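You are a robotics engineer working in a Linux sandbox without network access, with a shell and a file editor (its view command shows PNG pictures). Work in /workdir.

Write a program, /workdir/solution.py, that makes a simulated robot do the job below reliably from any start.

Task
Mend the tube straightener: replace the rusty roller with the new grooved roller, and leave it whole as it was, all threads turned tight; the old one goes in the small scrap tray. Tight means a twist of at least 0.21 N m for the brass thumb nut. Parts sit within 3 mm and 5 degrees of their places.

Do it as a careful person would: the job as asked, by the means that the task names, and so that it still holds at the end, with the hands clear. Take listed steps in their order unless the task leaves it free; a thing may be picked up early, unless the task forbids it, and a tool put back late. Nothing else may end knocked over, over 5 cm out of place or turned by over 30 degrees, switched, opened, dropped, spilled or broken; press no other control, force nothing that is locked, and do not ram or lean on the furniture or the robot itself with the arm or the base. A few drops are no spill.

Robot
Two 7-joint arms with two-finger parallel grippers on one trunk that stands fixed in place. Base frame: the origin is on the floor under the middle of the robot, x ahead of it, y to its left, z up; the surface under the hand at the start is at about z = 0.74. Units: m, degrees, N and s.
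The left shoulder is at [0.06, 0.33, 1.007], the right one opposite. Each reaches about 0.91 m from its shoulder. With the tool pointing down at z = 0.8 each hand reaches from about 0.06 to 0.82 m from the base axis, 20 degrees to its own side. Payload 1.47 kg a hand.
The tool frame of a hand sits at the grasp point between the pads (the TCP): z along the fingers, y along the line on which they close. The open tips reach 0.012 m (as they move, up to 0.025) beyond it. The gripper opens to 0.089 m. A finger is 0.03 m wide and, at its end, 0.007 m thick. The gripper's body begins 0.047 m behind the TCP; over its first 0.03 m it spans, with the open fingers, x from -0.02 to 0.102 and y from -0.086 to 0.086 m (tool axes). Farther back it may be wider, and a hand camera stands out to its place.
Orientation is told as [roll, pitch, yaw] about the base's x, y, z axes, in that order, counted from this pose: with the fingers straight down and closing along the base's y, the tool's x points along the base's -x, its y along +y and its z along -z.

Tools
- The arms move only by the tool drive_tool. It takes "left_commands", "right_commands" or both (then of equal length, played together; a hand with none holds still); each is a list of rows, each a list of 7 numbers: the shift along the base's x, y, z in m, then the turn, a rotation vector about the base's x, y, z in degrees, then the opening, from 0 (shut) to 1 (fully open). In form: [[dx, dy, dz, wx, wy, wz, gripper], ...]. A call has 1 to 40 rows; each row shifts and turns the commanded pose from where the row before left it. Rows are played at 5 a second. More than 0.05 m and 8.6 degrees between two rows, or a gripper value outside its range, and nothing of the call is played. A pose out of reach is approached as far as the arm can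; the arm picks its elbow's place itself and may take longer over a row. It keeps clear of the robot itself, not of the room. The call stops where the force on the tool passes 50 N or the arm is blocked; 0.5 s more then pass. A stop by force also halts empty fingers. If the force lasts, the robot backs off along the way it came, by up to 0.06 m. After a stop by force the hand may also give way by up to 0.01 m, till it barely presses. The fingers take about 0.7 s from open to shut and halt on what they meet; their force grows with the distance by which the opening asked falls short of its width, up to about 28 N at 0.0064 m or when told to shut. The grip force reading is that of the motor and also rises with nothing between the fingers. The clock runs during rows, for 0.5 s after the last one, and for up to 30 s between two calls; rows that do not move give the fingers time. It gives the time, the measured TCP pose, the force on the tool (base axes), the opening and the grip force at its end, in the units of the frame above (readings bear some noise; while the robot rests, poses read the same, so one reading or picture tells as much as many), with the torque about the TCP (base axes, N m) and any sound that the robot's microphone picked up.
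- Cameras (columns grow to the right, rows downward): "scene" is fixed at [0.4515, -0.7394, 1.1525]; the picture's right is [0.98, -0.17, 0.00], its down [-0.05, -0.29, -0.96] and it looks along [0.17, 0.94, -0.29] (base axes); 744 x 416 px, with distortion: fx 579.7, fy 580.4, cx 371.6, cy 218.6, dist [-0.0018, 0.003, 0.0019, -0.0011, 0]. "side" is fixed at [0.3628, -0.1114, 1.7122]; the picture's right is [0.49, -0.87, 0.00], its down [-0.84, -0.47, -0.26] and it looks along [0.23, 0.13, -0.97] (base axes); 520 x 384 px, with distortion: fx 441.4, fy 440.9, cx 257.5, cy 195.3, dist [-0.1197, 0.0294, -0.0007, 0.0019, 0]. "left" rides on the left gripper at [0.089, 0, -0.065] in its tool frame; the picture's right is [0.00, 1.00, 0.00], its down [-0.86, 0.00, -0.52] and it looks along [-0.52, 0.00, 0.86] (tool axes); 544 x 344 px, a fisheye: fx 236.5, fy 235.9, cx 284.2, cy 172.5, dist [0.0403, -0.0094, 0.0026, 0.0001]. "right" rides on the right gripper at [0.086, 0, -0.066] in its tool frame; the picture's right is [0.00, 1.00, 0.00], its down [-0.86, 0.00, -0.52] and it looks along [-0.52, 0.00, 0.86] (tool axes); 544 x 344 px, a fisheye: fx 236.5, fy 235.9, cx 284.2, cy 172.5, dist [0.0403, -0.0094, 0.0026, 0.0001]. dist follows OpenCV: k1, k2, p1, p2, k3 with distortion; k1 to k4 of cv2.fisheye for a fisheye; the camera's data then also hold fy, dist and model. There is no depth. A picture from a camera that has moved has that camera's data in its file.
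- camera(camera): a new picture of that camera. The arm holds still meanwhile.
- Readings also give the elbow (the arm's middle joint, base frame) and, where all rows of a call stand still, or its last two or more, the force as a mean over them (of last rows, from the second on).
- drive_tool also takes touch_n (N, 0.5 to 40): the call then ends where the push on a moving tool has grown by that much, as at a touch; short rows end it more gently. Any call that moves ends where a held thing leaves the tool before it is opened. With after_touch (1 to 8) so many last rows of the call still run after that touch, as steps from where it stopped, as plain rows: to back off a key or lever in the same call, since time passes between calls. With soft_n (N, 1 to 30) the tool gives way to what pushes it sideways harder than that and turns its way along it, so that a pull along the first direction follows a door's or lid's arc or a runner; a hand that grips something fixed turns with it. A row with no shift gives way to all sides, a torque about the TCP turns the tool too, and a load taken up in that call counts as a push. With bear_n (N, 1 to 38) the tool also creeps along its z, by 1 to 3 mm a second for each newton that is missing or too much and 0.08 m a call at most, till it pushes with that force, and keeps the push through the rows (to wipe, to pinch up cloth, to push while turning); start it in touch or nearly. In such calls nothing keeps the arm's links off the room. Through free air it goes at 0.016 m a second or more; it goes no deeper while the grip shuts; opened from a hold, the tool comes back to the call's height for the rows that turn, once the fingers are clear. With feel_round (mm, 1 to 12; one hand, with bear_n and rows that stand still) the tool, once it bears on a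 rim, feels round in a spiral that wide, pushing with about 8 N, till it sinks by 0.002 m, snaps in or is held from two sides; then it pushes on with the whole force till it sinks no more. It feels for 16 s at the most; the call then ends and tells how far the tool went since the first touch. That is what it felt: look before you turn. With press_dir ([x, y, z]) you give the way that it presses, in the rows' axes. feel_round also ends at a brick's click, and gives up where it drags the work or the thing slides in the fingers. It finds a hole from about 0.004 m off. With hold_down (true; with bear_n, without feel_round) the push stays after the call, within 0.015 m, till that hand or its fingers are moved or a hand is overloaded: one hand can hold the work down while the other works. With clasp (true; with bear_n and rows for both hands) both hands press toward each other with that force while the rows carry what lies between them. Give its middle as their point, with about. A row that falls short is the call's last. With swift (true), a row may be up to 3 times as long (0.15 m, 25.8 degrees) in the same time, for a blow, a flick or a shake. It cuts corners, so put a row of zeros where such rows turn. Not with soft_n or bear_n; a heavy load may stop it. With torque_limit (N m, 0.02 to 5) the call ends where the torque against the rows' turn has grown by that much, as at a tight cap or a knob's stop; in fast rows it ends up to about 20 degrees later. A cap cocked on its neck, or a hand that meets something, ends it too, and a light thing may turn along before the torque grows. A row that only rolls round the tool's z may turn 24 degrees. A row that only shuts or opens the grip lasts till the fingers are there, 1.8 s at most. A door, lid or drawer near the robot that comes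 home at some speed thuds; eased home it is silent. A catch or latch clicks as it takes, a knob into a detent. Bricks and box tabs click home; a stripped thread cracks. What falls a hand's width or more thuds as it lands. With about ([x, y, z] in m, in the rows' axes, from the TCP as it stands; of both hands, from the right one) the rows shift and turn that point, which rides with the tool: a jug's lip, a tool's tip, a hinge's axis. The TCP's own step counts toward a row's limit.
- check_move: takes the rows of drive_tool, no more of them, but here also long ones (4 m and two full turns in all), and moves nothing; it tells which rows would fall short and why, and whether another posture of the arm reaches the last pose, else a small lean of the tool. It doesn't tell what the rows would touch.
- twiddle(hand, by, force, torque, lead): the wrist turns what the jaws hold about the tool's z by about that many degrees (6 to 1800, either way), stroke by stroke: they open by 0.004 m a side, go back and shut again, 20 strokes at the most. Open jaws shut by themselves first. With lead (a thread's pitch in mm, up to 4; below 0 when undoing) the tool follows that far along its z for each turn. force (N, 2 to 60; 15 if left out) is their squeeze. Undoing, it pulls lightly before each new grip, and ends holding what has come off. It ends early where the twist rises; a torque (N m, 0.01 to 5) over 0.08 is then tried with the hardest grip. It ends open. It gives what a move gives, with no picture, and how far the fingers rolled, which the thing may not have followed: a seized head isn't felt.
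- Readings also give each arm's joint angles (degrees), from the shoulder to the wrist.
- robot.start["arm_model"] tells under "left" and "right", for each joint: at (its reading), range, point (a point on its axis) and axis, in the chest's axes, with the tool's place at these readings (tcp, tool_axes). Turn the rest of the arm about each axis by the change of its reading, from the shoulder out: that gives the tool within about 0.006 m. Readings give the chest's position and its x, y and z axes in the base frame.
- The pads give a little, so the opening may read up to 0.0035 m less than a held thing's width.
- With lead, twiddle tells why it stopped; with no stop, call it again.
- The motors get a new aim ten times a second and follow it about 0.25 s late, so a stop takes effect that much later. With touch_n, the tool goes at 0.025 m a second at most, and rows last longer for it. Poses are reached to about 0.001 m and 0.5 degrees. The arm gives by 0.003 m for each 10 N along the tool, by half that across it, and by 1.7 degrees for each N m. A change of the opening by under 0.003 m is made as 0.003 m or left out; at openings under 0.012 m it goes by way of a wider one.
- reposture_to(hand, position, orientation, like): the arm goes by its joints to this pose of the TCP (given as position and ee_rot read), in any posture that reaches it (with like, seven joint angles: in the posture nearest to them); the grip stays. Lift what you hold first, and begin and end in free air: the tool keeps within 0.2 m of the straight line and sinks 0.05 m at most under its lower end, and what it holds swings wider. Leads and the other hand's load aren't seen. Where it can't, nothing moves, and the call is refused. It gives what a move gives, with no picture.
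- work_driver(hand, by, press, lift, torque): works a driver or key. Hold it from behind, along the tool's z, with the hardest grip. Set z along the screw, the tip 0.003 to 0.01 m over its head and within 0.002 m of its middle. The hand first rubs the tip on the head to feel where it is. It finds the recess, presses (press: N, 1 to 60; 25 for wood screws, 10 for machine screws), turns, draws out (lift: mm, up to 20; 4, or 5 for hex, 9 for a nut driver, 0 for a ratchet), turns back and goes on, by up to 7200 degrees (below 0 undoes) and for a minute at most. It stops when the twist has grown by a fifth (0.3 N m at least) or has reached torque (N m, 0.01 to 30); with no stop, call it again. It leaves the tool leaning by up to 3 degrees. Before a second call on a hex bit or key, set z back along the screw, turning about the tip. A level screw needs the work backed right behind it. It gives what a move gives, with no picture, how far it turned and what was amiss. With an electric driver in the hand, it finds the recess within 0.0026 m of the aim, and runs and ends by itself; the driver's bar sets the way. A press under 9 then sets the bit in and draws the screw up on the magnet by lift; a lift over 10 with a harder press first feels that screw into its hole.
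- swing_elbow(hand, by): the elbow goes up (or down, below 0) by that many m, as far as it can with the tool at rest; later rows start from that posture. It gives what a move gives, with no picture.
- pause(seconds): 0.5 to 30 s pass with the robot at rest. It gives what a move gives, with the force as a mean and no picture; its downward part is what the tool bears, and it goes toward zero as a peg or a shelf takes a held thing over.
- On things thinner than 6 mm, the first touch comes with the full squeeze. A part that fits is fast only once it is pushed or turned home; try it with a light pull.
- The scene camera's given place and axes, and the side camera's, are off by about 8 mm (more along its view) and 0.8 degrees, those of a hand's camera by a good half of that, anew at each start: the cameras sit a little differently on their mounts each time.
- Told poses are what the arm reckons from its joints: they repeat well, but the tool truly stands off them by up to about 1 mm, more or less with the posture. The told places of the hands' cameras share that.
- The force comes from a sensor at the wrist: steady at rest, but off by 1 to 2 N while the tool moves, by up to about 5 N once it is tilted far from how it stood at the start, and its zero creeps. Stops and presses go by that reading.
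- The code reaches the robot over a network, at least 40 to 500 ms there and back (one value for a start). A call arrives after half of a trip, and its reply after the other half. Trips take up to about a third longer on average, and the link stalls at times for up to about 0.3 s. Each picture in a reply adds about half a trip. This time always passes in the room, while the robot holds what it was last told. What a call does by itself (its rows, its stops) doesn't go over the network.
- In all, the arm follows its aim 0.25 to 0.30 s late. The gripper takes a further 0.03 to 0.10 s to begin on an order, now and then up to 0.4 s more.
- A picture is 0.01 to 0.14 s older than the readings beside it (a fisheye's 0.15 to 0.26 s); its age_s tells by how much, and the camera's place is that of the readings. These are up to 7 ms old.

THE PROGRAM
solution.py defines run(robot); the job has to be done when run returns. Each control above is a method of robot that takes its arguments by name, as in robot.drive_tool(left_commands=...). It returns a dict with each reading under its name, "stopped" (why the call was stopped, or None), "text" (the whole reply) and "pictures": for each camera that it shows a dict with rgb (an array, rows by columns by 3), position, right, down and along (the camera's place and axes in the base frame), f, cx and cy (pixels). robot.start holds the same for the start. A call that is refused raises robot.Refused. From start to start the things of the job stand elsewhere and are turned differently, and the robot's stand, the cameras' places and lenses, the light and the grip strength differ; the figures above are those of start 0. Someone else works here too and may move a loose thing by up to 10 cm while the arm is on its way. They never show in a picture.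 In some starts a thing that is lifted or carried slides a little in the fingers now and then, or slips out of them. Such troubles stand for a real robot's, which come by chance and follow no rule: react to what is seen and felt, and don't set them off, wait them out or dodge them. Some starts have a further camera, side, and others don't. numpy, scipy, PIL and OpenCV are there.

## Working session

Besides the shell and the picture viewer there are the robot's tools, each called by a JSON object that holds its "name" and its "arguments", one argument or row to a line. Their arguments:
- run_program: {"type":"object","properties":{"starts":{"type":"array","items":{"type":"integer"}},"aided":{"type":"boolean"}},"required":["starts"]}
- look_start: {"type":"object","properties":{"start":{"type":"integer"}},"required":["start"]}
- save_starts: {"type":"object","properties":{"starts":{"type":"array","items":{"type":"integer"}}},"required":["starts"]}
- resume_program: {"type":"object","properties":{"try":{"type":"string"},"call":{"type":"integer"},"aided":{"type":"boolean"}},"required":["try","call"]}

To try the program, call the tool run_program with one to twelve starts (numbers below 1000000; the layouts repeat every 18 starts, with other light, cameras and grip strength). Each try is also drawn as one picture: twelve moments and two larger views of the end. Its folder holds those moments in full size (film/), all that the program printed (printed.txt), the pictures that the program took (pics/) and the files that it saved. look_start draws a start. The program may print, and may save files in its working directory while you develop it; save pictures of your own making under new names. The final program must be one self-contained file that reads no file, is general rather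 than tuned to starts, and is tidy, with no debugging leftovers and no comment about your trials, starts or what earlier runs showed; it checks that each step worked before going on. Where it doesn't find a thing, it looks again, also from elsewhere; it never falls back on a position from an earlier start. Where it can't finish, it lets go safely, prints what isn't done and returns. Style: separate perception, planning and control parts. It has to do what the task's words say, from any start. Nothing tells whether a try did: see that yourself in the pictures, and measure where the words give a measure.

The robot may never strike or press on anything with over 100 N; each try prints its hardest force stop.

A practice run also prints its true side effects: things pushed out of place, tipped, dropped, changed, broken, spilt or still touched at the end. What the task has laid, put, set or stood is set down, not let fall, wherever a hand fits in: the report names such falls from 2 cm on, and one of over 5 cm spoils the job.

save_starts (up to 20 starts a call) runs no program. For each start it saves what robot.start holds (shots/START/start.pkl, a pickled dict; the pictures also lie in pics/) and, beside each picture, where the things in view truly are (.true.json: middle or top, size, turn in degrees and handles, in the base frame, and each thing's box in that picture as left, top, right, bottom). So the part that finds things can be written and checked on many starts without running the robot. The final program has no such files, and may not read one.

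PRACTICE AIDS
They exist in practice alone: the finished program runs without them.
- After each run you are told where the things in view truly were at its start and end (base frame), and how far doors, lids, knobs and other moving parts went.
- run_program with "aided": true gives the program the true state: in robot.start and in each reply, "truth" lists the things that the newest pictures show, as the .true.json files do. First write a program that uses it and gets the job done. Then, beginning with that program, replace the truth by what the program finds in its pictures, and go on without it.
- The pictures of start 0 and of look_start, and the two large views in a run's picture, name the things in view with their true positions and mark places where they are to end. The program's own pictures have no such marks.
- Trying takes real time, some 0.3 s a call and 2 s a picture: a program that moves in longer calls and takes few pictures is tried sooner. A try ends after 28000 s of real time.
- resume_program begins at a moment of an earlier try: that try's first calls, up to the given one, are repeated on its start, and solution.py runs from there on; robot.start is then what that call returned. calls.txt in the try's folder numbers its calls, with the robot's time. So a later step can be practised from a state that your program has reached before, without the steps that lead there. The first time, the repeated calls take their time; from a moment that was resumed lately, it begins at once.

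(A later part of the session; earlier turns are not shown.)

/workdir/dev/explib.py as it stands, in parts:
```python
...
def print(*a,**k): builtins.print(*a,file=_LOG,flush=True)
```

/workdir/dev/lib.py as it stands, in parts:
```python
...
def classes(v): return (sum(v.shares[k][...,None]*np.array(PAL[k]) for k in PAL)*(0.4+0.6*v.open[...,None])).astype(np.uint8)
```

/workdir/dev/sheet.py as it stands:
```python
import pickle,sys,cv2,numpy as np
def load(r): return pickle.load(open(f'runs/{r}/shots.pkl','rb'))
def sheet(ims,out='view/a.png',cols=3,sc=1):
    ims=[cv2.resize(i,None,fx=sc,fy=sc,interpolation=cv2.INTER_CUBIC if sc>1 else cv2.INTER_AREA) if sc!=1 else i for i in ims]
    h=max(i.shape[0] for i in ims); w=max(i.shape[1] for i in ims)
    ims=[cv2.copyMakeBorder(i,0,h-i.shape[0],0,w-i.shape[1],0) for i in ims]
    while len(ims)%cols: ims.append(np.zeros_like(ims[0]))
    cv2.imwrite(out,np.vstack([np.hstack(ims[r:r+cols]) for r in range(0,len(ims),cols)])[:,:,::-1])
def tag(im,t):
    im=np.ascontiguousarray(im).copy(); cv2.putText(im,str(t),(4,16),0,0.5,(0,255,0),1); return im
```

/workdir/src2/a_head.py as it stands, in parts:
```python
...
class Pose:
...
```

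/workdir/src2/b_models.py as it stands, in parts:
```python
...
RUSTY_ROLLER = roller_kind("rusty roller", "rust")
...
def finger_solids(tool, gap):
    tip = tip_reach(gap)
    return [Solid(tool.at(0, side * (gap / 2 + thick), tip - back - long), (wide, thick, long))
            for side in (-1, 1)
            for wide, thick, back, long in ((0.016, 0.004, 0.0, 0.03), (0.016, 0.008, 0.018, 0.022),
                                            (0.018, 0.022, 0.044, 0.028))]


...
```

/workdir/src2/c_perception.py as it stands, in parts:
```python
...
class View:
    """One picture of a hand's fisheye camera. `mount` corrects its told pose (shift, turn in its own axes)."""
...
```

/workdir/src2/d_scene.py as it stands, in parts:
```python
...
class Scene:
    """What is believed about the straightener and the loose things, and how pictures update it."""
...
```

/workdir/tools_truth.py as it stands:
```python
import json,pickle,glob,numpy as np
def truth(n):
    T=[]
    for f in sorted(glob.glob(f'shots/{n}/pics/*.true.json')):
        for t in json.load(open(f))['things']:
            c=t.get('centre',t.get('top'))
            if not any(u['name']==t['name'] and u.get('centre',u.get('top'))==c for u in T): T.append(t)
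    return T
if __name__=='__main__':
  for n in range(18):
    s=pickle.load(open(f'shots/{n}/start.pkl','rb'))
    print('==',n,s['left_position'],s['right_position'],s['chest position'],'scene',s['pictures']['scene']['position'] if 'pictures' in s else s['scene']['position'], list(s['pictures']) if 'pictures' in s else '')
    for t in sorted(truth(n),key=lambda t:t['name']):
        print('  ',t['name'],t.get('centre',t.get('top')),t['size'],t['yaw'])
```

```bash
cd /workdir; cat src2/g_job.py; cat dev/hooks.py; cat dev/lib.py
```

```text
# ======================================================================================
# The job
# ======================================================================================

SURE = 0.3       # certainty from which a thing counts as found
TRIES = 5


class Job:
    def __init__(self, robot):
        self.robot = robot
        self.hands = [Hand(robot, "left"), Hand(robot, "right")]
        self.working = None
        self.scene = Scene()
        self.rusty = None

    def use(self, hand):
        """Make this the working hand, with the other one out of its way."""
        if hand is not self.working:
            for other in self.hands:
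                if other is not hand:
                    other.park()
            hand.unpark()
            self.working = hand
        return hand

    # ---- looking

    def look_at(self, target, turn, height):
        hand = self.use(nearest_hand(self.hands, target))
        hand.opening = hand.opening if hand.load else 1.0
        hand.travel(view_from(hand, target, hand.sign * turn, height), hand.sign * turn)
        return hand.look()

    def bench_views(self, near=None):
        """Views from two sides, first of a given place and then of the whole bench."""
        places = [] if near is None else [near]
        for target in places + [(0.62, y) for y in (-0.2, -0.42, 0.05, 0.3)]:
            for turn in (30, 160):
                yield self.look_at(target, turn, TRAVEL + 0.05)

    def survey(self):
        """Find the straightener, calibrate both hand cameras on it and find the loose things."""
        scene = self.scene
        views = [hand.view_of(self.robot.start["pictures"][hand.side]) for hand in self.hands]
        if not scene.spot_base(views) and not any(scene.spot_base([view]) for view in self.bench_views()):
            raise Trouble("the straightener was not found")
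        views = [view for hand in self.hands for view in self.calibrate(hand)]
        self.rusty = scene.rusty_roller(views)
        if self.rusty is None:
            raise Trouble("no roller looks rusty")
        self.rusty.kind = RUSTY_ROLLER
        for thing in (scene.tray, scene.spare):
            certainty, pose = max((scene.find(thing, view, WORK_AREA) for view in views), key=lambda match: match[0])
            if certainty > SURE:
                thing.pose = pose
            else:
                self.search(thing)

    def calibrate(self, hand):
        """Find how the hand's camera sits on its mount, from views all round the straightener."""
        self.use(hand)
        views = []
        for turns in ((25, 20, 95, 170), (220, 130, 55)):
            for turn in turns:
                target = self.scene.base.place([0.02, 0.0 if views else 0.08 * hand.sign, 0.0])
                hand.travel(view_from(hand, target, hand.sign * turn, TRAVEL + (0.005 if views else 0.07)), hand.sign * turn)
                views.append(hand.look())
            for view in views:
                view.set_mount(np.zeros(6))
            hand.mount = self.scene.calibrate(views)
            if hand.mount is not None:
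                for view in views:
                    view.set_mount(hand.mount)
                return views
        raise Trouble(f"the {hand.side} camera could not be calibrated")

    def confirm(self, thing, view):
        """Update a loose thing's pose from a view of where it was; tells whether it is there or close by."""
        for half in (0.015, 0.13):
            certainty, pose = self.scene.find(thing, view, (*thing.pose.origin[:2], half, half))
            if certainty > SURE:
                thing.pose = pose
                return True
        return False

    def search(self, thing):
        near, thing.pose = thing.pose and thing.pose.origin, None
        for view in self.bench_views(near):
            certainty, pose = self.scene.find(thing, view, WORK_AREA)
            if certainty > SURE:
                thing.pose = pose
                return
        raise Trouble(f"the {thing.kind.name} was not found")

    def height_over_seat(self, thing, view):
        """How far a part stands over its seat; None if it is not seen there."""
        scene, kind = self.scene, thing.kind
        seat, others = scene.pose_of(thing), scene.part_solids([thing])
        fits = [fit_pose(view, seat.at(0, 0, z), kind.edges, [0.0003, 0.0003, 0.003, 0, 0, 0], (3, 2, 1.5), others)
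                for z in np.arange(0.0, 0.025, 0.004)]
        pose, agreement = max(fits, key=lambda fit: fit[1])
        return pose.origin[2] - seat.origin[2] if agreement > 0.45 else None

    def measure_load(self, hand, view):
        """Where the held thing is, with the share of its edges that agree."""
        pose, agreement = fit_pose(view, hand.tool.carry(hand.hold), hand.load.kind.edges,
                                   [0.003, 0.003, 0.0002, 0, 0, 0.03 * bool(hand.load.kind.period)])
        return pose, agreement

    # ---- taking and setting down

    def approach(self, thing, serves):
        """Bring a hand's open fingers round a thing, as it is seen from close by; gives the grip."""
        scene = self.scene
        for _ in range(TRIES):
            grip, planned = plan_pick(scene, self.hands, self.working, thing, serves), scene.pose_of(thing)
            hand = self.use(grip.hand)
            hand.opening = grip.gap / FULL_GAP
            hand.travel(grip.above, grip.yaw, grip.tilt)
            view = hand.look()
            if thing.seat:
                scene.refit_base(view)
            elif not self.confirm(thing, view):
                self.search(thing)
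                continue
            pose = scene.pose_of(thing)
            turn = wrap(pose.yaw - planned.yaw, thing.kind.period) if thing.kind.period else 0.0
            if apart(pose.origin, planned.origin) > 0.008 or abs(turn) > 5:
                continue
            grip.position += pose.origin - planned.origin
            grip.yaw += turn
            hand.move(grip.above, grip.yaw)
            if not hand.lower(grip.position) or hand.position[2] < grip.position[2] + 0.002:
                return grip
        raise Trouble(f"the fingers did not get round the {thing.kind.name}")

    def take(self, thing, serves):
        """Grip a thing and lift it to the travel height; gives the hand."""
        for _ in range(TRIES):
            grip = self.approach(thing, serves)
            hand = grip.hand
            hand.grip(0)
            if hand.holds(thing.kind):
                hand.load, hand.hold = thing, hand.tool.relative(self.scene.pose_of(thing))
                pose, agreement = self.measure_load(hand, hand.look())
                if agreement > 0.4:
                    hand.hold = hand.tool.relative(pose)
                    self.lift(hand)
                    return hand
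            self.release(hand, grip.gap)
        raise Trouble(f"the {thing.kind.name} could not be gripped")

    def lift(self, hand):
        thing = hand.load
        if thing.seat and hand.move([*hand.aim[:2], TRAVEL], step=0.005, touch_n=18):
            raise Trouble(f"the {thing.kind.name} does not come off")
        thing.seat, thing.pose, thing.disturbed = None, None, True
        hand.rise()
        self.measure_load(hand, hand.look())
        if not hand.holds(thing.kind):
            raise Slipped(f"the {thing.kind.name} slipped out")

    def release(self, hand, gap):
        hand.load = None
        hand.grip(gap)
        hand.rise()

    def set_down(self, hand, grip, pose):
        """Lower what the hand holds until it stands at the pose, and let go; tells whether it does."""
        thing = hand.load
        hand.travel(grip.above, grip.yaw, grip.tilt)
        self.measure_load(hand, hand.look())
        down = hand.aim[2] + pose.origin[2] - hand.tool.carry(hand.hold).origin[2]
        hand.lower([*grip.position[:2], down + 0.008])
        touched = hand.lower([*grip.position[:2], down - 0.008], touch=3.0, step=0.002)
        if not touched or hand.position[2] > down + 0.01:
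            hand.rise()
            return False
        standing = hand.tool.carry(hand.hold)
        thing.pose = Pose.level(*standing.origin[:2], pose.origin[2], standing.yaw)
        self.release(hand, grip.gap)
        return True

    def lay_aside(self, hand):
        """Set what the hand holds down on a clear place of the bench."""
        thing, taken = hand.load, []
        for _ in range(TRIES):
            place = plan_place(self.scene, hand, thing, parking_places(self.scene, self.hands, thing, taken), hand.tilt)
            if place is None:
                break
            if self.set_down(hand, *place):
                return
            taken.append(place[1].origin)
        raise Trouble(f"no clear place for the {thing.kind.name}")

    def fetch(self, thing, serves):
        """Get a thing into a grip that does for its goal, by way of the bench where the first does not."""
        for _ in range(3):
            hand = self.take(thing, serves)
            if serves(hand, hand.tilt):
                return hand
            self.lay_aside(hand)
        raise Trouble(f"no hand can bring the {thing.kind.name} to its place")

    def with_retries(self, thing, step):
        """Do a step on a thing; if the thing slips out, find it and do the step again."""
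        for _ in range(TRIES):
            try:
                return step()
            except Slipped:
                hand = self.working
                if not thing.seat:
                    thing.pose = Pose.level(*hand.position[:2], BENCH)
                self.release(hand, thing.kind.width + 0.012)
                if not thing.seat:
                    self.search(thing)
        raise Trouble(f"the {thing.kind.name} keeps slipping")

    # ---- work on the straightener

    def undo(self, nut):
        """Unscrew a nut by half turns until it lifts off; gives the hand that holds it."""
        grip = self.approach(nut, lambda hand, tilt: True)
        hand, start = grip.hand, 130 * grip.hand.sign - 90
        for stroke in range(24):
            risen = min(stroke / 2, 6) * NUT_PITCH
            hand.move(grip.position + risen * UP, step=0.004)
            hand.roll(start - hand.yaw)
            hand.grip(0)
            if not hand.holds(NUT):
                raise Trouble("the fingers do not find the nut")
            hand.roll(180)
            if stroke >= 11:
                hand.load, hand.hold = nut, hand.tool.relative(self.scene.pose_of(nut).at(0, 0, risen))
                if not hand.move(hand.aim + 0.016 * UP, step=0.002, touch_n=6) and hand.holds(NUT):
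                    self.lift(hand)
                    return hand
                hand.load = None
            hand.grip(grip.gap)
        raise Trouble("the nut does not come off")

    def fit_on(self, hand, seat):
        """Lower the held part over the pins of its seat and let go."""
        scene, thing = self.scene, hand.load
        kind = thing.kind
        proud = 0.0105 if kind is NUT else 0.003
        place = plan_place(scene, hand, thing, [(0.0, scene.base.at(*seat))], 0)
        if place is None:
            raise Trouble(f"the {kind.name} cannot be brought to its seat")
        grip = place[0]
        hand.travel(grip.above, grip.yaw)
        for _ in range(TRIES):
            self.line_up(hand, seat)
            home = hand.aim + (BENCH + seat[2] - hand.tool.carry(hand.hold).origin[2]) * UP
            hand.lower(home - 0.004 * UP, step=0.002)
            for _ in range(2):
                if hand.position[2] > home[2] + proud:
                    hand.feel_in(8)
                    hand.lower([*hand.aim[:2], home[2] - 0.004], step=0.002)
            if hand.position[2] < home[2] + proud:
                thing.seat = seat
                return self.release(hand, grip.gap)
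        raise Trouble(f"the {kind.name} does not go over its pin")

    def line_up(self, hand, seat):
        """Hover with the held part just over the pins and bring it in line by sight."""
        scene, kind = self.scene, hand.load.kind
        for _ in range(2):
            held = hand.tool.carry(hand.hold)
            hand.move(hand.aim + (BENCH + STUD_TOP + 0.006 - held.origin[2]) * UP, step=0.006)
            view = hand.look()
            held, agreement = self.measure_load(hand, view)
            hand.hold = hand.tool.relative(held)
            if agreement < 0.4 or not scene.refit_base(view, [kind.solid(held)]):
                raise Trouble(f"the {kind.name} and its seat are not seen clearly")
            error = (scene.base.place(seat) - held.origin) * [1, 1, 0]
            turn = wrap(scene.base.yaw - held.yaw, kind.period) if kind.period else 0.0
            hand.move([*(hand.position + error)[:2], hand.aim[2]], hand.yaw + turn)
            if np.linalg.norm(error) < 0.002 and abs(turn) < 1:
                return

    def mount(self, thing, seat):
        def serves(hand, tilt):
            return tilt < 5 and any(grips_on(hand, thing.kind, self.scene.base.at(*seat), [0], 0.0))

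        hand = self.fetch(thing, serves)
        self.fit_on(hand, seat)
        height = self.height_over_seat(thing, hand.look())
        if height is None or height > (0.0115 if thing.kind is NUT else 0.003):
            raise Trouble(f"the {thing.kind.name} does not sit on its seat")

    def tighten(self, nut):
        """Screw a nut down until its twist is that of a tight one, and see that it is home."""
        grip = self.approach(nut, lambda hand, tilt: True)
        hand = grip.hand
        height = 6 * NUT_PITCH if nut.disturbed else 0.0
        for _ in range(8):
            hand.move(grip.position + height * UP, 90 * hand.sign, 0.0, step=0.004)
            tight = hand.twiddle(720)
            height = max(0.0, height - 2 * NUT_PITCH)
            if tight:
                self.release(hand, grip.gap)
                hand.move(grip.above, 90 * hand.sign, 0.0)
                view = hand.look()
                self.scene.refit_base(view)
                height = self.height_over_seat(nut, view)
                if height is None or height > 0.0015:
                    raise Trouble("a nut binds before it is home")
                return
        raise Trouble("a nut does not come tight")

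    def scrap(self, roller):
        scene = self.scene

        def serves(hand, tilt):
            return any(any(grips_on(hand, roller.kind, pose, [tilt], 0.0)) for _, pose in tray_places(scene))

        hand = self.fetch(roller, serves)
        for _ in range(TRIES):
            place = plan_place(scene, hand, roller, tray_places(scene), hand.tilt)
            if place is None:
                raise Trouble("the tray is out of reach")
            grip, before = place[0], scene.tray.pose
            hand.travel(grip.above + 0.03 * UP, grip.yaw, grip.tilt)
            if not self.confirm(scene.tray, hand.look()):
                raise Trouble("the tray is not seen")
            if apart(scene.tray.pose.origin, before.origin) < 0.008 and self.set_down(hand, *place):
                return
        raise Trouble("the rusty roller could not be set down in the tray")

    def steps(self):
        """The job's steps, as (what is to be done, function)."""
        scene = self.scene
        yield "find the straightener, the tray and the new roller", self.survey
        rusty, seat = self.rusty, self.rusty.seat
        bar = next(bar for bar in scene.bars if bar.seat[0] == seat[0])
        nuts = [nut for nut in scene.nuts if nut.seat[0] == seat[0]]
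        seats = {thing: thing.seat for thing in (bar, *nuts)}
        retry = self.with_retries
        for nut in nuts:
            yield "take a nut off", lambda: retry(nut, lambda: nut.seat and self.lay_aside(self.undo(nut)))
        yield "take the bar off", lambda: retry(bar, lambda: bar.seat and self.lay_aside(self.take(bar, lambda hand, tilt: True)))
        yield "scrap", lambda: retry(rusty, lambda: self.scrap(rusty))
        yield "fit", lambda: retry(scene.spare, lambda: self.mount(scene.spare, seat))
        yield "bar", lambda: retry(bar, lambda: self.mount(bar, seats[bar]))
        for nut in nuts:
            yield "nut", lambda: retry(nut, lambda: self.mount(nut, seats[nut]))
            yield "tighten", lambda: self.tighten(nut)
        for nut in scene.nuts:
            if nut not in nuts:
                yield "tighten other", lambda: self.tighten(nut)


def run(robot):
    job = Job(robot)
    for name, step in job.steps():
        step()
    job.working.park()


# ---- development hooks (not part of the final program)
import pickle as _pk, traceback as _tb, time as _time, functools as _ft
_LOG=open('log.txt','w'); _SHOTS=[]; _JOB=[None]; _STACK=[]
def _log(*a): print('  '*len(_STACK)+' '.join(map(str,a)),file=_LOG,flush=True)
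def _fmt(x):
    if isinstance(x,Pose): return '<%.4f %.4f %.4f y%.1f l%.1f>'%(*x.origin,x.yaw,x.lean)
    if isinstance(x,Thing): return x.kind.name
    if isinstance(x,Hand): return x.side
    if isinstance(x,Grip): return 'Grip(%s %s y%.0f t%.0f g%.3f)'%(x.hand.side,_fmt(x.position),x.yaw,x.tilt,x.gap)
    if isinstance(x,(float,np.floating)): return '%.4g'%x
    if isinstance(x,np.ndarray): return '['+' '.join('%.4f'%v for v in x.ravel()[:6])+']'
    if isinstance(x,View): return 'view%s'%getattr(x,'n','')
    if isinstance(x,(tuple,list)): return '('+','.join(_fmt(v) for v in x[:5])+')'
    if callable(x): return 'f'
    if isinstance(x,Kind): return x.name
    return str(x)[:40]
class _Proxy:
    def __init__(s,r): s.r=r; s.start=r.start; s.n=0; s.truth=None
    def __getattr__(s,name):
        f=getattr(s.r,name)
        def g(**kw):
            r=f(**kw); s.n+=1
            if r.get('truth'): s.truth=r['truth']
            if name in('camera','pause','check_move'): return r
            side=kw.get('hand') or ('left' if 'left_commands' in kw else 'right'); k=side+'_'
            opt={a:b for a,b in kw.items() if 'commands' not in a and a!='hand'}
            ex=' | '.join(x for x in r['text'].split('\n') if not x.startswith(('time_s','left_','right_','chest','stops so far')) and 'joints allow' not in x)
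            ex=ex.replace('the force on the tool changed by as much as was asked','TOUCH').split('; the commanded')[0]+' '+' '.join(x for x in r['text'].split('\n')[-4:] if x.startswith(('fingers rolled','strokes','sound')))
            _log('#%d t%.0f %s n%d'%(s.n,r['time_s'],side[0],len(kw.get(k+'commands',[]))),opt or '','p',r[k+'position'],'e',r[k+'ee_rot'],'F',r[k+'contact_force'],'Mz',r[k+'moment'][2],'gap',r[k+'finger_gap'],'gf',r[k+'grip_force'],'q',[round(q) for q in r[k+'joint angles']],ex[:200])
            return r
        return g
def _trace(cls,name):
    f=getattr(cls,name) if cls else globals()[name]
    def g(*a,**k):
        _log('>',name,*[_fmt(x) for x in (a[1:] if cls else [])]); _STACK.append(name)
        try: r=f(*a,**k)
        except Exception as e:
            _STACK.pop(); _log('!',name,repr(e)); raise
        _STACK.pop()
        if r is not None: _log('<',name,_fmt(r))
        return r
    if cls: setattr(cls,name,g)
    else: globals()[name]=g
def _leaf(cls,name):
    f=getattr(cls,name) if cls else globals()[name]
    def g(*a,**k):
        r=f(*a,**k); _log('=',name,*[_fmt(x) for x in (a[1:] if cls else []) if not isinstance(x,list)],'->',_fmt(r),*([_fmt(a[0].base)] if name in('refit_base','calibrate','spot_base') else [])); return r
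    if cls: setattr(cls,name,g)
    else: globals()[name]=g
for _n in list(vars(Job)):
    if callable(getattr(Job,_n)) and not _n.startswith('_') and _n not in('use','steps','bench_views','with_retries','measure_load','height_over_seat','look_at'): _trace(Job,_n)
for _c,_n in [(Job,'measure_load'),(Job,'height_over_seat')]+[(Scene,n) for n in vars(Scene) if n in('find','refit_base','calibrate','spot_base','rusty_roller','measure_held','height_over_seat','find_anywhere')]+[(None,'plan_pick'),(None,'plan_place')]:
    if _c is None or hasattr(_c,_n): _leaf(_c,_n)
_look=Hand.look
def _look2(h):
    v=_look(h); v.n=h.robot.n; sc=_JOB[0].scene; P=lambda p:p and (p.origin,p.axes)
    _SHOTS.append(dict(n=v.n,side=h.side,stack=list(_STACK),pic={k:x for k,x in v.picture.items() if k!='rgb'},tool=P(h.tool),gap=h.gap,mount=h.mount,truth=h.robot.truth,base=P(sc.base),
        things=[(t.kind.name,t.seat,P(t.pose),t.disturbed) for t in sc.things],load=h.load and sc.things.index(h.load),hold=P(h.hold)))
    _log('* look',v.n,*([ '%s%s/%d'%(t['name'].split()[0],t['centre'],t.get('tilt',0)) for t in h.robot.truth if 'centre' in t and apart(t['centre'],h.position)<0.03] if h.robot.truth else []))
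    return v
Hand.look=_look2
_init=Job.__init__
def _init2(j,r): _JOB[0]=j; _init(j,r)
Job.__init__=_init2
_run=run
def run(robot):
    try: _run(_Proxy(robot)); _log('END')
    except Exception as e: _log(_tb.format_exc()); print('FAILED',repr(e))
    finally: _pk.dump(_SHOTS,open('meta.pkl','wb'))
import sys,glob,pickle; sys.path.insert(0,'dev'); sys.path.insert(0,'.')
from sheet import *
from tools_truth import truth
for f in sorted(glob.glob('src2/*.py')): exec(compile(open(f).read(),f,'exec'))
np.set_printoptions(precision=2,suppress=True,linewidth=160)
def toolpose(p,r): return Pose(np.array(p),Rotation.from_euler('xyz',r,degrees=True).as_matrix()@TOOL_DOWN)
def draw(v,pts,im=None,sc=2,col=(0,255,0)):
    if im is None: im=cv2.resize(v.rgb,None,fx=sc,fy=sc,interpolation=cv2.INTER_CUBIC)
    for p in v.project(pts[:,:3]): cv2.circle(im,tuple(np.round((p*sc+(sc-1)/2)*16).astype(int).tolist()),14,col,-1,cv2.LINE_AA,4)
    return im
PAL=dict(wood=(190,150,110),orange=(255,130,0),red=(220,0,0),rust=(110,50,20),brass=(255,255,0),steel=(200,220,255),black=(40,40,160),dark=(0,0,0))
def classes(v): return (sum(v.shares[k][...,None]*np.array(PAL[k]) for k in PAL)*(0.4+0.6*v.open[...,None])).astype(np.uint8)
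```

```bash
cd /workdir/runs; for s in 52 47 50; do echo "== $s"; tail -n 75 016_start$s/log.txt | grep -vE "^ *#[0-9]+ t[0-9]+ . n(1|8) " | grep -vE "File|^    [a-z_]+\(|\^" | cut -c1-240 | tail -n 32; done
```

```text
== 52
        < confirm False
        > search new roller
          * look 293 grooved[0.549, -0.226, 0.752]/0
          = find new roller view293 (0.62,0,0.3,0.56) -> (0.5012,<0.5494 -0.2265 0.7400 y-0.0 l0.0>)
        = plan_pick -> Grip(right [0.5494 -0.2265 0.7665] y-90 t0 g0.070)
        * look 297 grooved[0.549, -0.226, 0.752]/0
        > confirm new roller view297
          = find new roller view297 (0.5494,-0.2265,0.015,0.015) -> (0.2289,<0.5492 -0.2268 0.7400 y-0.0 l0.0>)
          = find new roller view297 (0.5494,-0.2265,0.13,0.13) -> (0.01985,<0.6356 -0.3159 0.7400 y-0.0 l0.0>)
        < confirm False
        > search new roller
          * look 301 grooved[0.549, -0.226, 0.752]/0
          = find new roller view301 (0.62,0,0.3,0.56) -> (0.5844,<0.5494 -0.2266 0.7400 y-0.0 l0.0>)
      ! approach Trouble('the fingers did not get round the new roller')
    ! take Trouble('the fingers did not get round the new roller')
  ! fetch Trouble('the fingers did not get round the new roller')
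! mount Trouble('the fingers did not get round the new roller')
Traceback (most recent call last):
<run_path>.Trouble: the fingers did not get round the new roller

== 47
        < confirm False
        > search new roller
          * look 273 grooved[0.439, -0.134, 0.752]/0
          = find new roller view273 (0.62,0,0.3,0.56) -> (0.3423,<0.4398 -0.1339 0.7400 y-0.0 l0.0>)
        = plan_pick -> Grip(right [0.4398 -0.1339 0.7665] y-90 t0 g0.070)
        * look 277 grooved[0.439, -0.134, 0.752]/0
        > confirm new roller view277
          = find new roller view277 (0.4398,-0.1339,0.015,0.015) -> (0.0279,<0.4335 -0.1451 0.7400 y-0.0 l0.0>)
          = find new roller view277 (0.4398,-0.1339,0.13,0.13) -> (0.07461,<0.4839 -0.2136 0.7400 y-0.0 l0.0>)
        < confirm False
        > search new roller
          * look 281 grooved[0.439, -0.134, 0.752]/0
          = find new roller view281 (0.62,0,0.3,0.56) -> (0.3837,<0.4396 -0.1340 0.7400 y-0.0 l0.0>)
      ! approach Trouble('the fingers did not get round the new roller')
    ! take Trouble('the fingers did not get round the new roller')
  ! fetch Trouble('the fingers did not get round the new roller')
! mount Trouble('the fingers did not get round the new roller')
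Traceback (most recent call last):
<run_path>.Trouble: the fingers did not get round the new roller

== 50
        < confirm False
        > search new roller
          * look 293 grooved[0.457, -0.223, 0.752]/0
          = find new roller view293 (0.62,0,0.3,0.56) -> (0.5917,<0.4569 -0.2228 0.7400 y-0.0 l0.0>)
        = plan_pick -> Grip(right [0.4569 -0.2228 0.7665] y-90 t0 g0.070)
        * look 297 grooved[0.457, -0.223, 0.752]/0
        > confirm new roller view297
          = find new roller view297 (0.4569,-0.2228,0.015,0.015) -> (0.234,<0.4568 -0.2235 0.7400 y-0.0 l0.0>)
          = find new roller view297 (0.4569,-0.2228,0.13,0.13) -> (0.1412,<0.5291 -0.3119 0.7400 y-0.0 l0.0>)
        < confirm False
        > search new roller
          * look 301 grooved[0.457, -0.223, 0.752]/0
          = find new roller view301 (0.62,0,0.3,0.56) -> (0.6352,<0.4565 -0.2225 0.7400 y-0.0 l0.0>)
      ! approach Trouble('the fingers did not get round the new roller')
    ! take Trouble('the fingers did not get round the new roller')
  ! fetch Trouble('the fingers did not get round the new roller')
! mount Trouble('the fingers did not get round the new roller')
Traceback (most recent call last):
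<run_path>.Trouble: the fingers did not get round the new roller
```

```bash
cd /workdir; cat dev/sheet.py; cat dev/t6.py; ls runs/016_start52 runs/016_start52/pics | head -30; nproc; free -g | head -2; python - <<'E'
import pickle
m=pickle.load(open('/workdir/runs/016_start52/meta.pkl','rb'))
print(len(m)); print(m[20]['truth'])
E
```

```text
import pickle,sys,cv2,numpy as np
def load(r): return pickle.load(open(f'runs/{r}/shots.pkl','rb'))
def sheet(ims,out='view/a.png',cols=3,sc=1):
    ims=[cv2.resize(i,None,fx=sc,fy=sc,interpolation=cv2.INTER_CUBIC if sc>1 else cv2.INTER_AREA) if sc!=1 else i for i in ims]
    h=max(i.shape[0] for i in ims); w=max(i.shape[1] for i in ims)
    ims=[cv2.copyMakeBorder(i,0,h-i.shape[0],0,w-i.shape[1],0) for i in ims]
    while len(ims)%cols: ims.append(np.zeros_like(ims[0]))
    cv2.imwrite(out,np.vstack([np.hstack(ims[r:r+cols]) for r in range(0,len(ims),cols)])[:,:,::-1])
def tag(im,t):
    im=np.ascontiguousarray(im).copy(); cv2.putText(im,str(t),(4,16),0,0.5,(0,255,0),1); return im
exec(open('dev/lib.py').read())
import time
for r in ['010_start5','011_start16','011_start6','011_start28','011_start31']:
  for side in ('left','right'):
    S=[s for s in load(r)[:8] if s['side']==side]
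    c=[t['centre'] for t in S[0]['truth'] if t['name']=='long tie bar'][0]
    V=[View(s['pic'],np.zeros(6),finger_solids(toolpose(s['pos'],s['rot']),s['gap'])) for s in S]
    sc=Scene(); sc.base=Pose.level(c[0]+.012,c[1]-.01,BENCH,2); t0=time.time()
    m=sc.calibrate(V); print(r,side,m*1e3,(sc.base.origin[:2]-c[:2])*1e3,round(sc.base.yaw,2),round(time.time()-t0,1),[[round(sc.tint(v,RUSTY_ROLLER,sc.pose_of(x),sc.part_solids([x])) or -1,2) for v in V] for x in sc.rollers[:2]],sc.rollers.index(sc.rusty_roller(V)))
    t0=time.time(); print('    ',[round(sc.find(sc.tray,v,WORK_AREA)[0],2) for v in V],[round(sc.find(sc.spare,v,WORK_AREA)[0],2) for v in V],round(time.time()-t0,1))
runs/016_start52:
calls.txt
film
film.png
log.txt
meta.pkl
pics
printed.txt
solution.py

runs/016_start52/pics:
000_left.json
000_left.png
000_right.json
000_right.png
000_scene.json
000_scene.png
000_side.json
000_side.png
007_left.json
007_left.png
012_left.json
012_left.png
017_left.json
017_left.png
021_left.json
021_left.png
030_right.json
030_right.png
035_right.json
2
               total        used        free      shared  buff/cache   available
Mem:               3           0           3           0           0           3
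37
[{'name': 'grooved roller', 'centre': [0.613, 0.048, 0.783], 'size': [0.046, 0.046, 0.024], 'yaw': -90.0, 'tilt': 0, 'foot_top_z': [0.771, 0.795]}, {'name': 'grooved roller', 'centre': [0.767, 0.023, 0.752], 'size': [0.046, 0.046, 0.024], 'yaw': -133.0, 'tilt': 0, 'foot_top_z': [0.74, 0.764]}, {'name': 'grooved roller', 'centre': [0.614, -0.096, 0.783], 'size': [0.046, 0.046, 0.024], 'yaw': -90.0, 'tilt': 0, 'foot_top_z': [0.771, 0.795]}, {'name': 'grooved roller', 'centre': [0.662, 0.012, 0.783], 'size': [0.046, 0.046, 0.024], 'yaw': -90.0, 'tilt': 0, 'foot_top_z': [0.771, 0.795]}, {'name': 'grooved roller', 'centre': [0.663, -0.06, 0.783], 'size': [0.046, 0.046, 0.024], 'yaw': -90.0, 'tilt': 0, 'foot_top_z': [0.771, 0.795]}, {'name': 'long tie bar', 'centre': [0.508, 0.117, 0.745], 'size': [0.176, 0.024, 0.01], 'yaw': -90.0, 'tilt': 0, 'foot_top_z': [0.74, 0.75]}, {'name': 'short tie bar', 'centre': [0.663, -0.024, 0.801], 'size': [0.104, 0.024, 0.01], 'yaw': -90.0, 'tilt': 0, 'foot_top_z': [0.796, 0.806]}, {'name': 'brass thumb nut', 'centre': [0.509, -0.124, 0.748], 'size': [0.03, 0.03, 0.015], 'yaw': 145.0, 'tilt': 0, 'foot_top_z': [0.74, 0.755]}, {'name': 'brass thumb nut', 'centre': [0.508, -0.025, 0.748], 'size': [0.03, 0.03, 0.015], 'yaw': -138.0, 'tilt': 0, 'foot_top_z': [0.74, 0.755]}, {'name': 'brass thumb nut', 'centre': [0.662, 0.012, 0.813], 'size': [0.03, 0.03, 0.015], 'yaw': -90.0, 'tilt': 0, 'foot_top_z': [0.806, 0.821]}, {'name': 'brass thumb nut', 'centre': [0.663, -0.06, 0.813], 'size': [0.03, 0.03, 0.015], 'yaw': -90.0, 'tilt': 0, 'foot_top_z': [0.806, 0.821]}, {'name': 'rusty roller', 'centre': [0.614, -0.024, 0.854], 'size': [0.046, 0.046, 0.024], 'yaw': -90.0, 'tilt': 0, 'foot_top_z': [0.842, 0.866]}, {'name': 'strt scrap', 'top': [0.63, 0.226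, 0.744], 'size': [0.144, 0.114], 'yaw': -93.0}, {'name': 'small scrap tray', 'centre': [0.63, 0.226, 0.758], 'size': [0.15, 0.12, 0.036], 'yaw': -93.0, 'tilt': 0, 'foot_top_z': [0.74, 0.776]}, {'name': 'leaflet', 'centre': [0.956, -0.022, 0.873], 'size': [0.42, 0.193, 0.265], 'yaw': -82.0, 'tilt': 0, 'foot_top_z': [0.74, 1.005]}]
```

```bash
cd /workdir/runs; for s in 52 47 50 55 56 62 66 49 61 42 54 64; do echo "== $s"; grep -E "= find|= measure_load|= refit|height_over" 016_start$s/log.txt | sed -E 's/ +/ /g; s/<[^>]*>//g; s/\([-0-9.,]+\) ->/->/; s/= find //; s/= measure_load (left|right)/ML/; s/= refit_base/RB/; s/view//; s/thumb nut/nut/; s/new roller/new/; s/scrap tray/tray/' | tr '\n' ';' | sed -E 's/[(),]//g; s/ -> /:/g; s/ +/ /g' | cut -c1-1500; echo; done | head -60
```

```text
== 52
 tray 6:0.6921; tray 10:0.3699; tray 14:0.3621; tray 18:0.5876; tray 25:0.4844; tray 29:0.3145; tray 33:0.1514; tray 37:0.2739; new 6:0.4525; new 10:0.5281; new 14:0.6721; new 18:0.1303; new 25:0.4901; new 29:0.3288; new 33:0.4361; new 37:0.08189; RB 41:True ; ML 106:0.7648; ML 110:0.6821; RB 121:True ; ML 186:0.7873; ML 190:0.9552; RB 198:True ; ML 203:0.8802; ML 206:0.9778; ML 210:0.9384; RB 218:True ; ML 223:0.5986; ML 226:0.5075; tray 230:0.4498; ML 234:0.5254; new 242:0.8863; ML 247:0.5176; ML 250:0.5796; ML 254:0.6246; new 265:0.2248; new 265:0.01312; new 269:0.5929; new 273:0.2325; new 273:0.00915; new 277:0.589; new 281:0.2294; new 281:0.02056; new 285:0.5866; new 289:0.2296; new 289:0.01057; new 293:0.5012; new 297:0.2289; new 297:0.01985; new 301:0.5844;

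== 47
 tray 6:0.5751; tray 10:0.6923; tray 14:0.6218; tray 18:0.2424; tray 25:0.1587; tray 29:0.1017; tray 33:0.07849; tray 37:0.6687; new 6:0.1575; new 10:0.1879; new 14:0.7007; new 18:0.4703; new 25:0.3632; new 29:0.333; new 33:0.4253; new 37:0.3897; RB 41:True ; ML 112:0.7381; ML 116:0.6193; RB 124:True ; ML 189:0.6389; ML 193:0.7592; RB 201:True ; ML 206:0.8852; ML 209:0.9177; ML 213:0.9619; RB 221:True ; ML 226:0.5891; ML 229:0.5049; tray 233:0.5378; ML 237:0.7144; new 245:0.03261; new 245:0.06809; new 249:0.3965; new 253:0.03455; new 253:0.05511; new 257:0.4016; new 261:0.01563; new 261:0.06355; new 265:0.3659; new 269:0.03037; new 269:0.06824; new 273:0.3423; new 277:0.0279; new 277:0.07461; new 281:0.3837;

== 50
 tray 6:0.6123; tray 10:0.2282; tray 14:0.3223; tray 18:0.3075; tray 25:0.1896; tray 29:0.3432; tray 33:0.07722; tray 37:0.1808; new 6:0.4746; new 10:0.4618; new 14:0.59; new 18:0.07004; new 25:0.7926; new 29:0.4473; new 33:0.7121; new 37:0.1061; RB 41:True ; ML 106:0.9436; ML 110:0.9299; RB 118:True ; ML 183:0.8318; ML 187:0.8976; RB 195:True ; ML 200:0.9475; ML 203:0.9729; ML 207:1; RB 218:True ; ML 223:0.6148; ML 226:0.5929; tray 230:0.4755; ML 234:0.5672; new 242:0.7083; ML 247:0.6123; ML 250:0.6102; ML 254:0.5096; new 265:0.2224; new 265:0.09038; new 269:0.5942; new 273:0.2218; new 273:0.1352; new 277:0.6244; new 281:0.2212; new 281:0.1385; new 285:0.6216; new 289:0.224; new 289:0.1231; new 293:0.5917; new 297:0.234; new 297:0.1412; new 301:0.6352;

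== 55
 tray 6:0.5513; tray 10:0.2213; tray 14:0.4817; tray 18:0.4274; tray 25:0.4256; tray 29:0.4479; tray 33:0.1995; tray 37:0.2494; new 6:0.1576; new 10:0.1092; new 14:0.1382; new 18:0.3066; new 25:0.1989; new 29:0.09331; new 33:0.3569; new 37:0.06523; RB 41:True ; ML 106:0.9427; ML 110:0.9335; RB 118:True ; ML 183:0.7478; ML 187:0.8944; RB 195:True ; ML 200:0.8894; ML 203:0.9525; ML 207:0.9794; RB 218:True ; ML 223:0.6063; ML 226:0.459; tray 230:0.5817; ML 234:0.495; new 245:0.2158; new 245:0.05844; new 249:0.6889; new 253:0.2153; new 253:0.1237; new 257:0.5376; new 261:0.2109; new 261:0.1295; new 265:0.6452; new 269:0.2232; new 269:0.1581; new 273:0.6115; new 277:0.2307; new 277:0.1454; new 281:0.5834;

== 56
 tray 6:0.5016; tray 10:0.3724; tray 14:0.2896; tray 18:0.3475; tray 25:0.429; tray 29:0.146; tray 33:0.1518; tray 37:0.3585; new 6:0.435; new 10:0.5774; new 14:0.08962; new 18:0.149; new 25:0.5879; new 29:0.09701; new 33:0.1713; new 37:0.3305; RB 41:True ; ML 106:0.7711; ML 110:0.7565; RB 121:True ; ML 186:0.8401; ML 190:0.8952; RB 198:True ; ML 203:0.8212; ML 206:0.8605; long tie bar 213:0.4703; RB 217:True ; ML 222:0.5677; ML 225:0.5412; tray 229:0.5065; ML 233:0.6111; new 244:0.7303; ML 249:0.7542; ML 252:0.6857; ML 256:0.7049; new 264:0.2199; new 264:0.08541; new 268:0.7009; new 272:0.2255; new 272:0.08628; new 276:0.6936; new 280:0.217; new 280:0.06406; new 284:0.6477; new 288:0.2288; new 288:0.0653; new 292:0.7013; new 296:0.2229; new 296:0.1065; new 300:0.7026;

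== 62
 tray 6:0.6202; tray 10:0.2404; tray 14:0.1628; tray 18:0.1889; tray 25:0.1466; tray 29:0.3411; tray 33:0.1892; tray 37:0.385; new 6:0.1029; new 10:0.1202; new 14:0.1763; new 18:0.478; new 25:0.07371; new 29:0.07868; new 33:0.2755; new 37:0.039; RB 41:True ; ML 106:0.8846; ML 110:0.7347; RB 118:True ; ML 189:0.812; ML 193:0.849; RB 201:True ; ML 206:0.9115; ML 209:0.921; ML 213:0.9604; RB 221:True ; ML 226:0.5994; ML 229:0.6018; tray 233:0.4834; ML 237:0.6439; new 245:0.02452; new 245:0.07623; new 249:0.5541; new 253:0.2281; new 253:0.05789; new 257:0.4466; new 261:0.02604; new 261:0.0725; new 265:0.5301; new 269:0.0235; new 269:0.08585; new 273:0.4741; new 277:0.2149; new 277:0.07408; new 281:0.526;

== 66
 tray 6:0.6279; tray 10:0.2132; tray 14:0.227; tray 18:0.2365; tray 25:0.3678; tray 29:0.33; tray 33:0.175; tray 37:0.4155; new 6:0.07943; new 10:0.05473; new 14:0.09845; new 18:0.07184; new 25:0.336; new 29:0.09126; new 33:0.1214; new 37:0.09611; RB 41:True ; ML 106:0.7187; ML 110:0.6807; RB 118:True ; ML 183:0.5398; ML 187:0.6036; RB 195:True ; ML 200:0.8477; ML 203:0.7673; ML 207:0.8907; RB 215:True ; ML 220:0.5695; ML 223:0.5724; tray 227:0.6031; ML 231:0.5439; new 239:0.2396; new 239:0.03032; new 243:0.5223; new 247:0.2345; new 247:0.02572; new 251:0.4807; new 255:0.2422; new 255:0.03092; new 259:0.5273; new 263:0.2402; new 263:0.02448; new 267:0.4643; new 271:0.2416; new 271:0.02186; new 275:0.5042;

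== 49
 tray 6:0.7364; tray 10:0.6452; tray 14:0.1894; tray 18:0.2019; tray 25:0.3568; tray 29:0.2424; tray 33:0.1873; tray 37:0.2287; new 6:0.3447; new 10:0.3445; new 14:0.08249; new 18:0.05206; new 25:0.4956; new 29:0.4892; new 33:0.3731; new 37:0.4891; RB 41:True ; ML 106:0.8236; ML 110:0.7044; RB 121:True ; ML 198:0.5996; ML 202:0.6601; RB 210:True ; ML 215:0.8368; ML 218:0.913; ML 222:0.849; RB 230:True ; ML 235:0.5984; ML 238:0.5824; tray 242:0.4303; ML 246:0.5862; new 257:0.5604; ML 262:0.6711; ML 265:0.7487; ML 269:0.6365; new 277:0.3593; ML 282:0.4795; ML 285:0.5263; ML 290:0.4743; RB 290:True ; = height_over_seat new 296:0.0003339; long tie bar 300:0.4916; ML 305:0.9236; ML 308:0.9822; ML 313:0.9798; RB 313:True ; = height_over_seat long tie bar 319:0.0004979; nut 323:0.3661; ML 328:0.88; ML 331:0.8397; ML 336:0.9206; RB 336:True ; = height_over_seat nut 342:0.007707; RB 346:True ; RB 361:True ; = height_over_seat nut 361:1.458e-05; nut 365:0.2542; nut 365:0.0642; nut 369:0.5105; nut 373:0.2464; nut 373:0.1696; nut 377:0.519; nut 381:0.1905; nut 381:0.1204; nut 385:0.5602; nut 389:0.2106; nut 389:0.09835; nut 393:0.5411; nut 397:0.2425; nut 397:0.06513; nut 401:0.5455;

== 61
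 tray 6:0.4505; tray 10:0.1505; tray 14:0.2655; tray 18:0.3203; tray 25:0.3154; tray 29:0.2767; tray 33:0.09166; tray 37:0.1178; new 6:0.3726; new 10:0.5369; new 14:0.182; new 18:0.3217; new 25:0.5548; new 29:0.08507; new 33:0.3419; new 37:0.3131; RB 41:True ; ML 106:0.8796; ML 110:0.8703; RB 118:True ; ML 189:0.8937; ML 193:0.8785; RB 201:True ; ML 206:0.919; ML 209:0.9671; ML 213:0.9639; RB 224:True ; ML 229:0.5637; ML 232:0.5029; tray 236:0.3733; ML 240:0.6111; new 251:0.607; ML 256:0.5303; ML 259:0.628; ML 264:0.5597; RB 264:True ; ML 268:0.5761; RB 268:True ; = height_over_seat new 274:0.0002248; long tie bar 278:0.3734; ML 283:0.8394; ML 286:1; ML 291:1; RB 291:True ; = height_over_seat long tie bar 297:-0.0002881; nut 301:0.3814; ML 306:0.898; ML 309:0.8244; ML 314:0.8982; RB 314:True ; = height_over_seat nut 320:0.007538; RB 324:True ; RB 339:True ; = height_over_seat nut 339:0.0001762; nut 343:0.2904; nut 343:0.2904; nut 347:0.6475; nut 351:0.249; nut 351:0.1215; nut 355:0.6443; nut 359:0.2423; nut 359:0.1017; nut 363:0.6357; nut 367:0.2295; nut 367:0.09407; nut 371:0.6297; nut 375:0.2639; nut 375:0.06237; nut 379:0.6842;

== 42
 tray 6:0.6153; tray 10:0.1961; tray 14:0.662; tray 18:0.2334; tray 25:0.444; tray 29:0.3634; tray 33:0.05529; tray 37:0.3616; new 6:0.301; new 10:0.3099; new 14:0.1638; new 18:0.1383; new 25:0.4302; new 29:0.08517; new 33:0.201; new 37:0.299; RB 41:True ; ML 106:0.9358; ML 110:0.7193; RB 118:True ; ML 201:0.7582; ML 205:0.8761; RB 213:True ; ML 218:0.8944; ML 221:0.9031; ML 225:0.9507; RB 233:True ; ML 238:0.677; ML 241:0.6118; tray 245:0.1596; tray 245:0.1596;

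== 54
 tray 6:0.5987; tray 10:0.4659; tray 14:0.1543; tray 18:0.1741; tray 25:0.3402; tray 29:0.4035; tray 33:0.1006; tray 37:0.09714; new 6:0.3657; new 10:0.2243; new 14:0.5136; new 18:0.1608; new 25:0.7447; new 29:0.5403; new 33:0.7065; new 37:0.3158; RB 41:True ; ML 106:0.9216; ML 110:0.9335; RB 118:True ; ML 189:0.856; ML 193:0.9076; RB 201:True ; ML 206:0.9391; ML 209:0.9571; ML 213:0.83; RB 224:True ; ML 229:0.5436; ML 232:0.4576; tray 236:0.2513; tray 236:0.2513;

== 64
 tray 6:0.4459; tray 10:0.2043; tray 14:0.1503; tray 18:0.3523; tray 25:0.3458; tray 29:0.3497; tray 33:0.07572; tray 37:0.4508; new 6:0.5252; new 10:0.5686; new 14:0.5957; new 18:0.5091; new 25:0.3268; new 29:0.3626; new 33:0.6791; new 37:0.6885; RB 41:True ; ML 106:0.9172; ML 110:0.8666; RB 118:True ; ML 189:0.8462; ML 193:0.8976; RB 201:True ; ML 206:0.9071; ML 209:0.947; ML 213:0.9318; RB 224:True ; ML 229:0.5774; ML 232:0.4814; tray 236:0.473; ML 240:0.6724; new 248:0.6635; ML 253:0.3756; new 259:0.6868; ML 264:0.4237; ML 267:0.4776; ML 272:0.3559;
```

```bash
cd /workdir; cat >> dev/lib.py <<'E'
_M={}
def meta(r):
    if r not in _M: _M[r]=pickle.load(open(f'runs/{r}/meta.pkl','rb'))
    return _M[r]
def mview(r,m):
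    if isinstance(m,int): m=[x for x in meta(r) if x['n']==m][0]
    pic=dict(m['pic']); pic['rgb']=cv2.imread(f"runs/{r}/pics/{m['n']:03d}_{m['side']}.png")[:,:,::-1].copy()
    mount=m['mount']
    if mount is None: mount=next((x['mount'] for x in meta(r) if x['side']==m['side'] and x['mount'] is not None),np.zeros(6))
    v=View(pic,mount,finger_solids(Pose(*m['tool']),m['gap'])); v.m=m; v.n=m['n']; v.run=r
    return v
def mscene(m):
    sc=Scene(); sc.base=m['base'] and Pose(*m['base'])
    for t,(name,seat,pose,dist) in zip(sc.things,m['things']):
        t.seat=seat; t.pose=pose and Pose(*pose); t.disturbed=dist
        if name=='rusty roller': t.kind=RUSTY_ROLLER
    return sc
E
cat > dev/t7.py <<'E'
exec(open('dev/lib.py').read())
ims=[]
for r,n in [(52,297),(47,277),(62,245),(49,373),(42,245),(64,272)]:
    v=mview(f'016_start{r}',n); ims+= [tag(v.rgb,f'{r} {n}'),classes(v)]
sheet(ims,'view/a.png',4,0.85)
E
python dev/t7.py
```

```text
[ WARN:0@0.357] global loadsave.cpp:275 findDecoder imread_('runs/016_start52/pics/297_right.png'): can't open/read file: check file path/integrity
Traceback (most recent call last):
  File "/workdir/dev/t7.py", line 4, in <module>
    v=mview(f'016_start{r}',n); ims+= [tag(v.rgb,f'{r} {n}'),classes(v)]
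  File "<string>", line 19, in mview
TypeError: 'NoneType' object is not subscriptable
```

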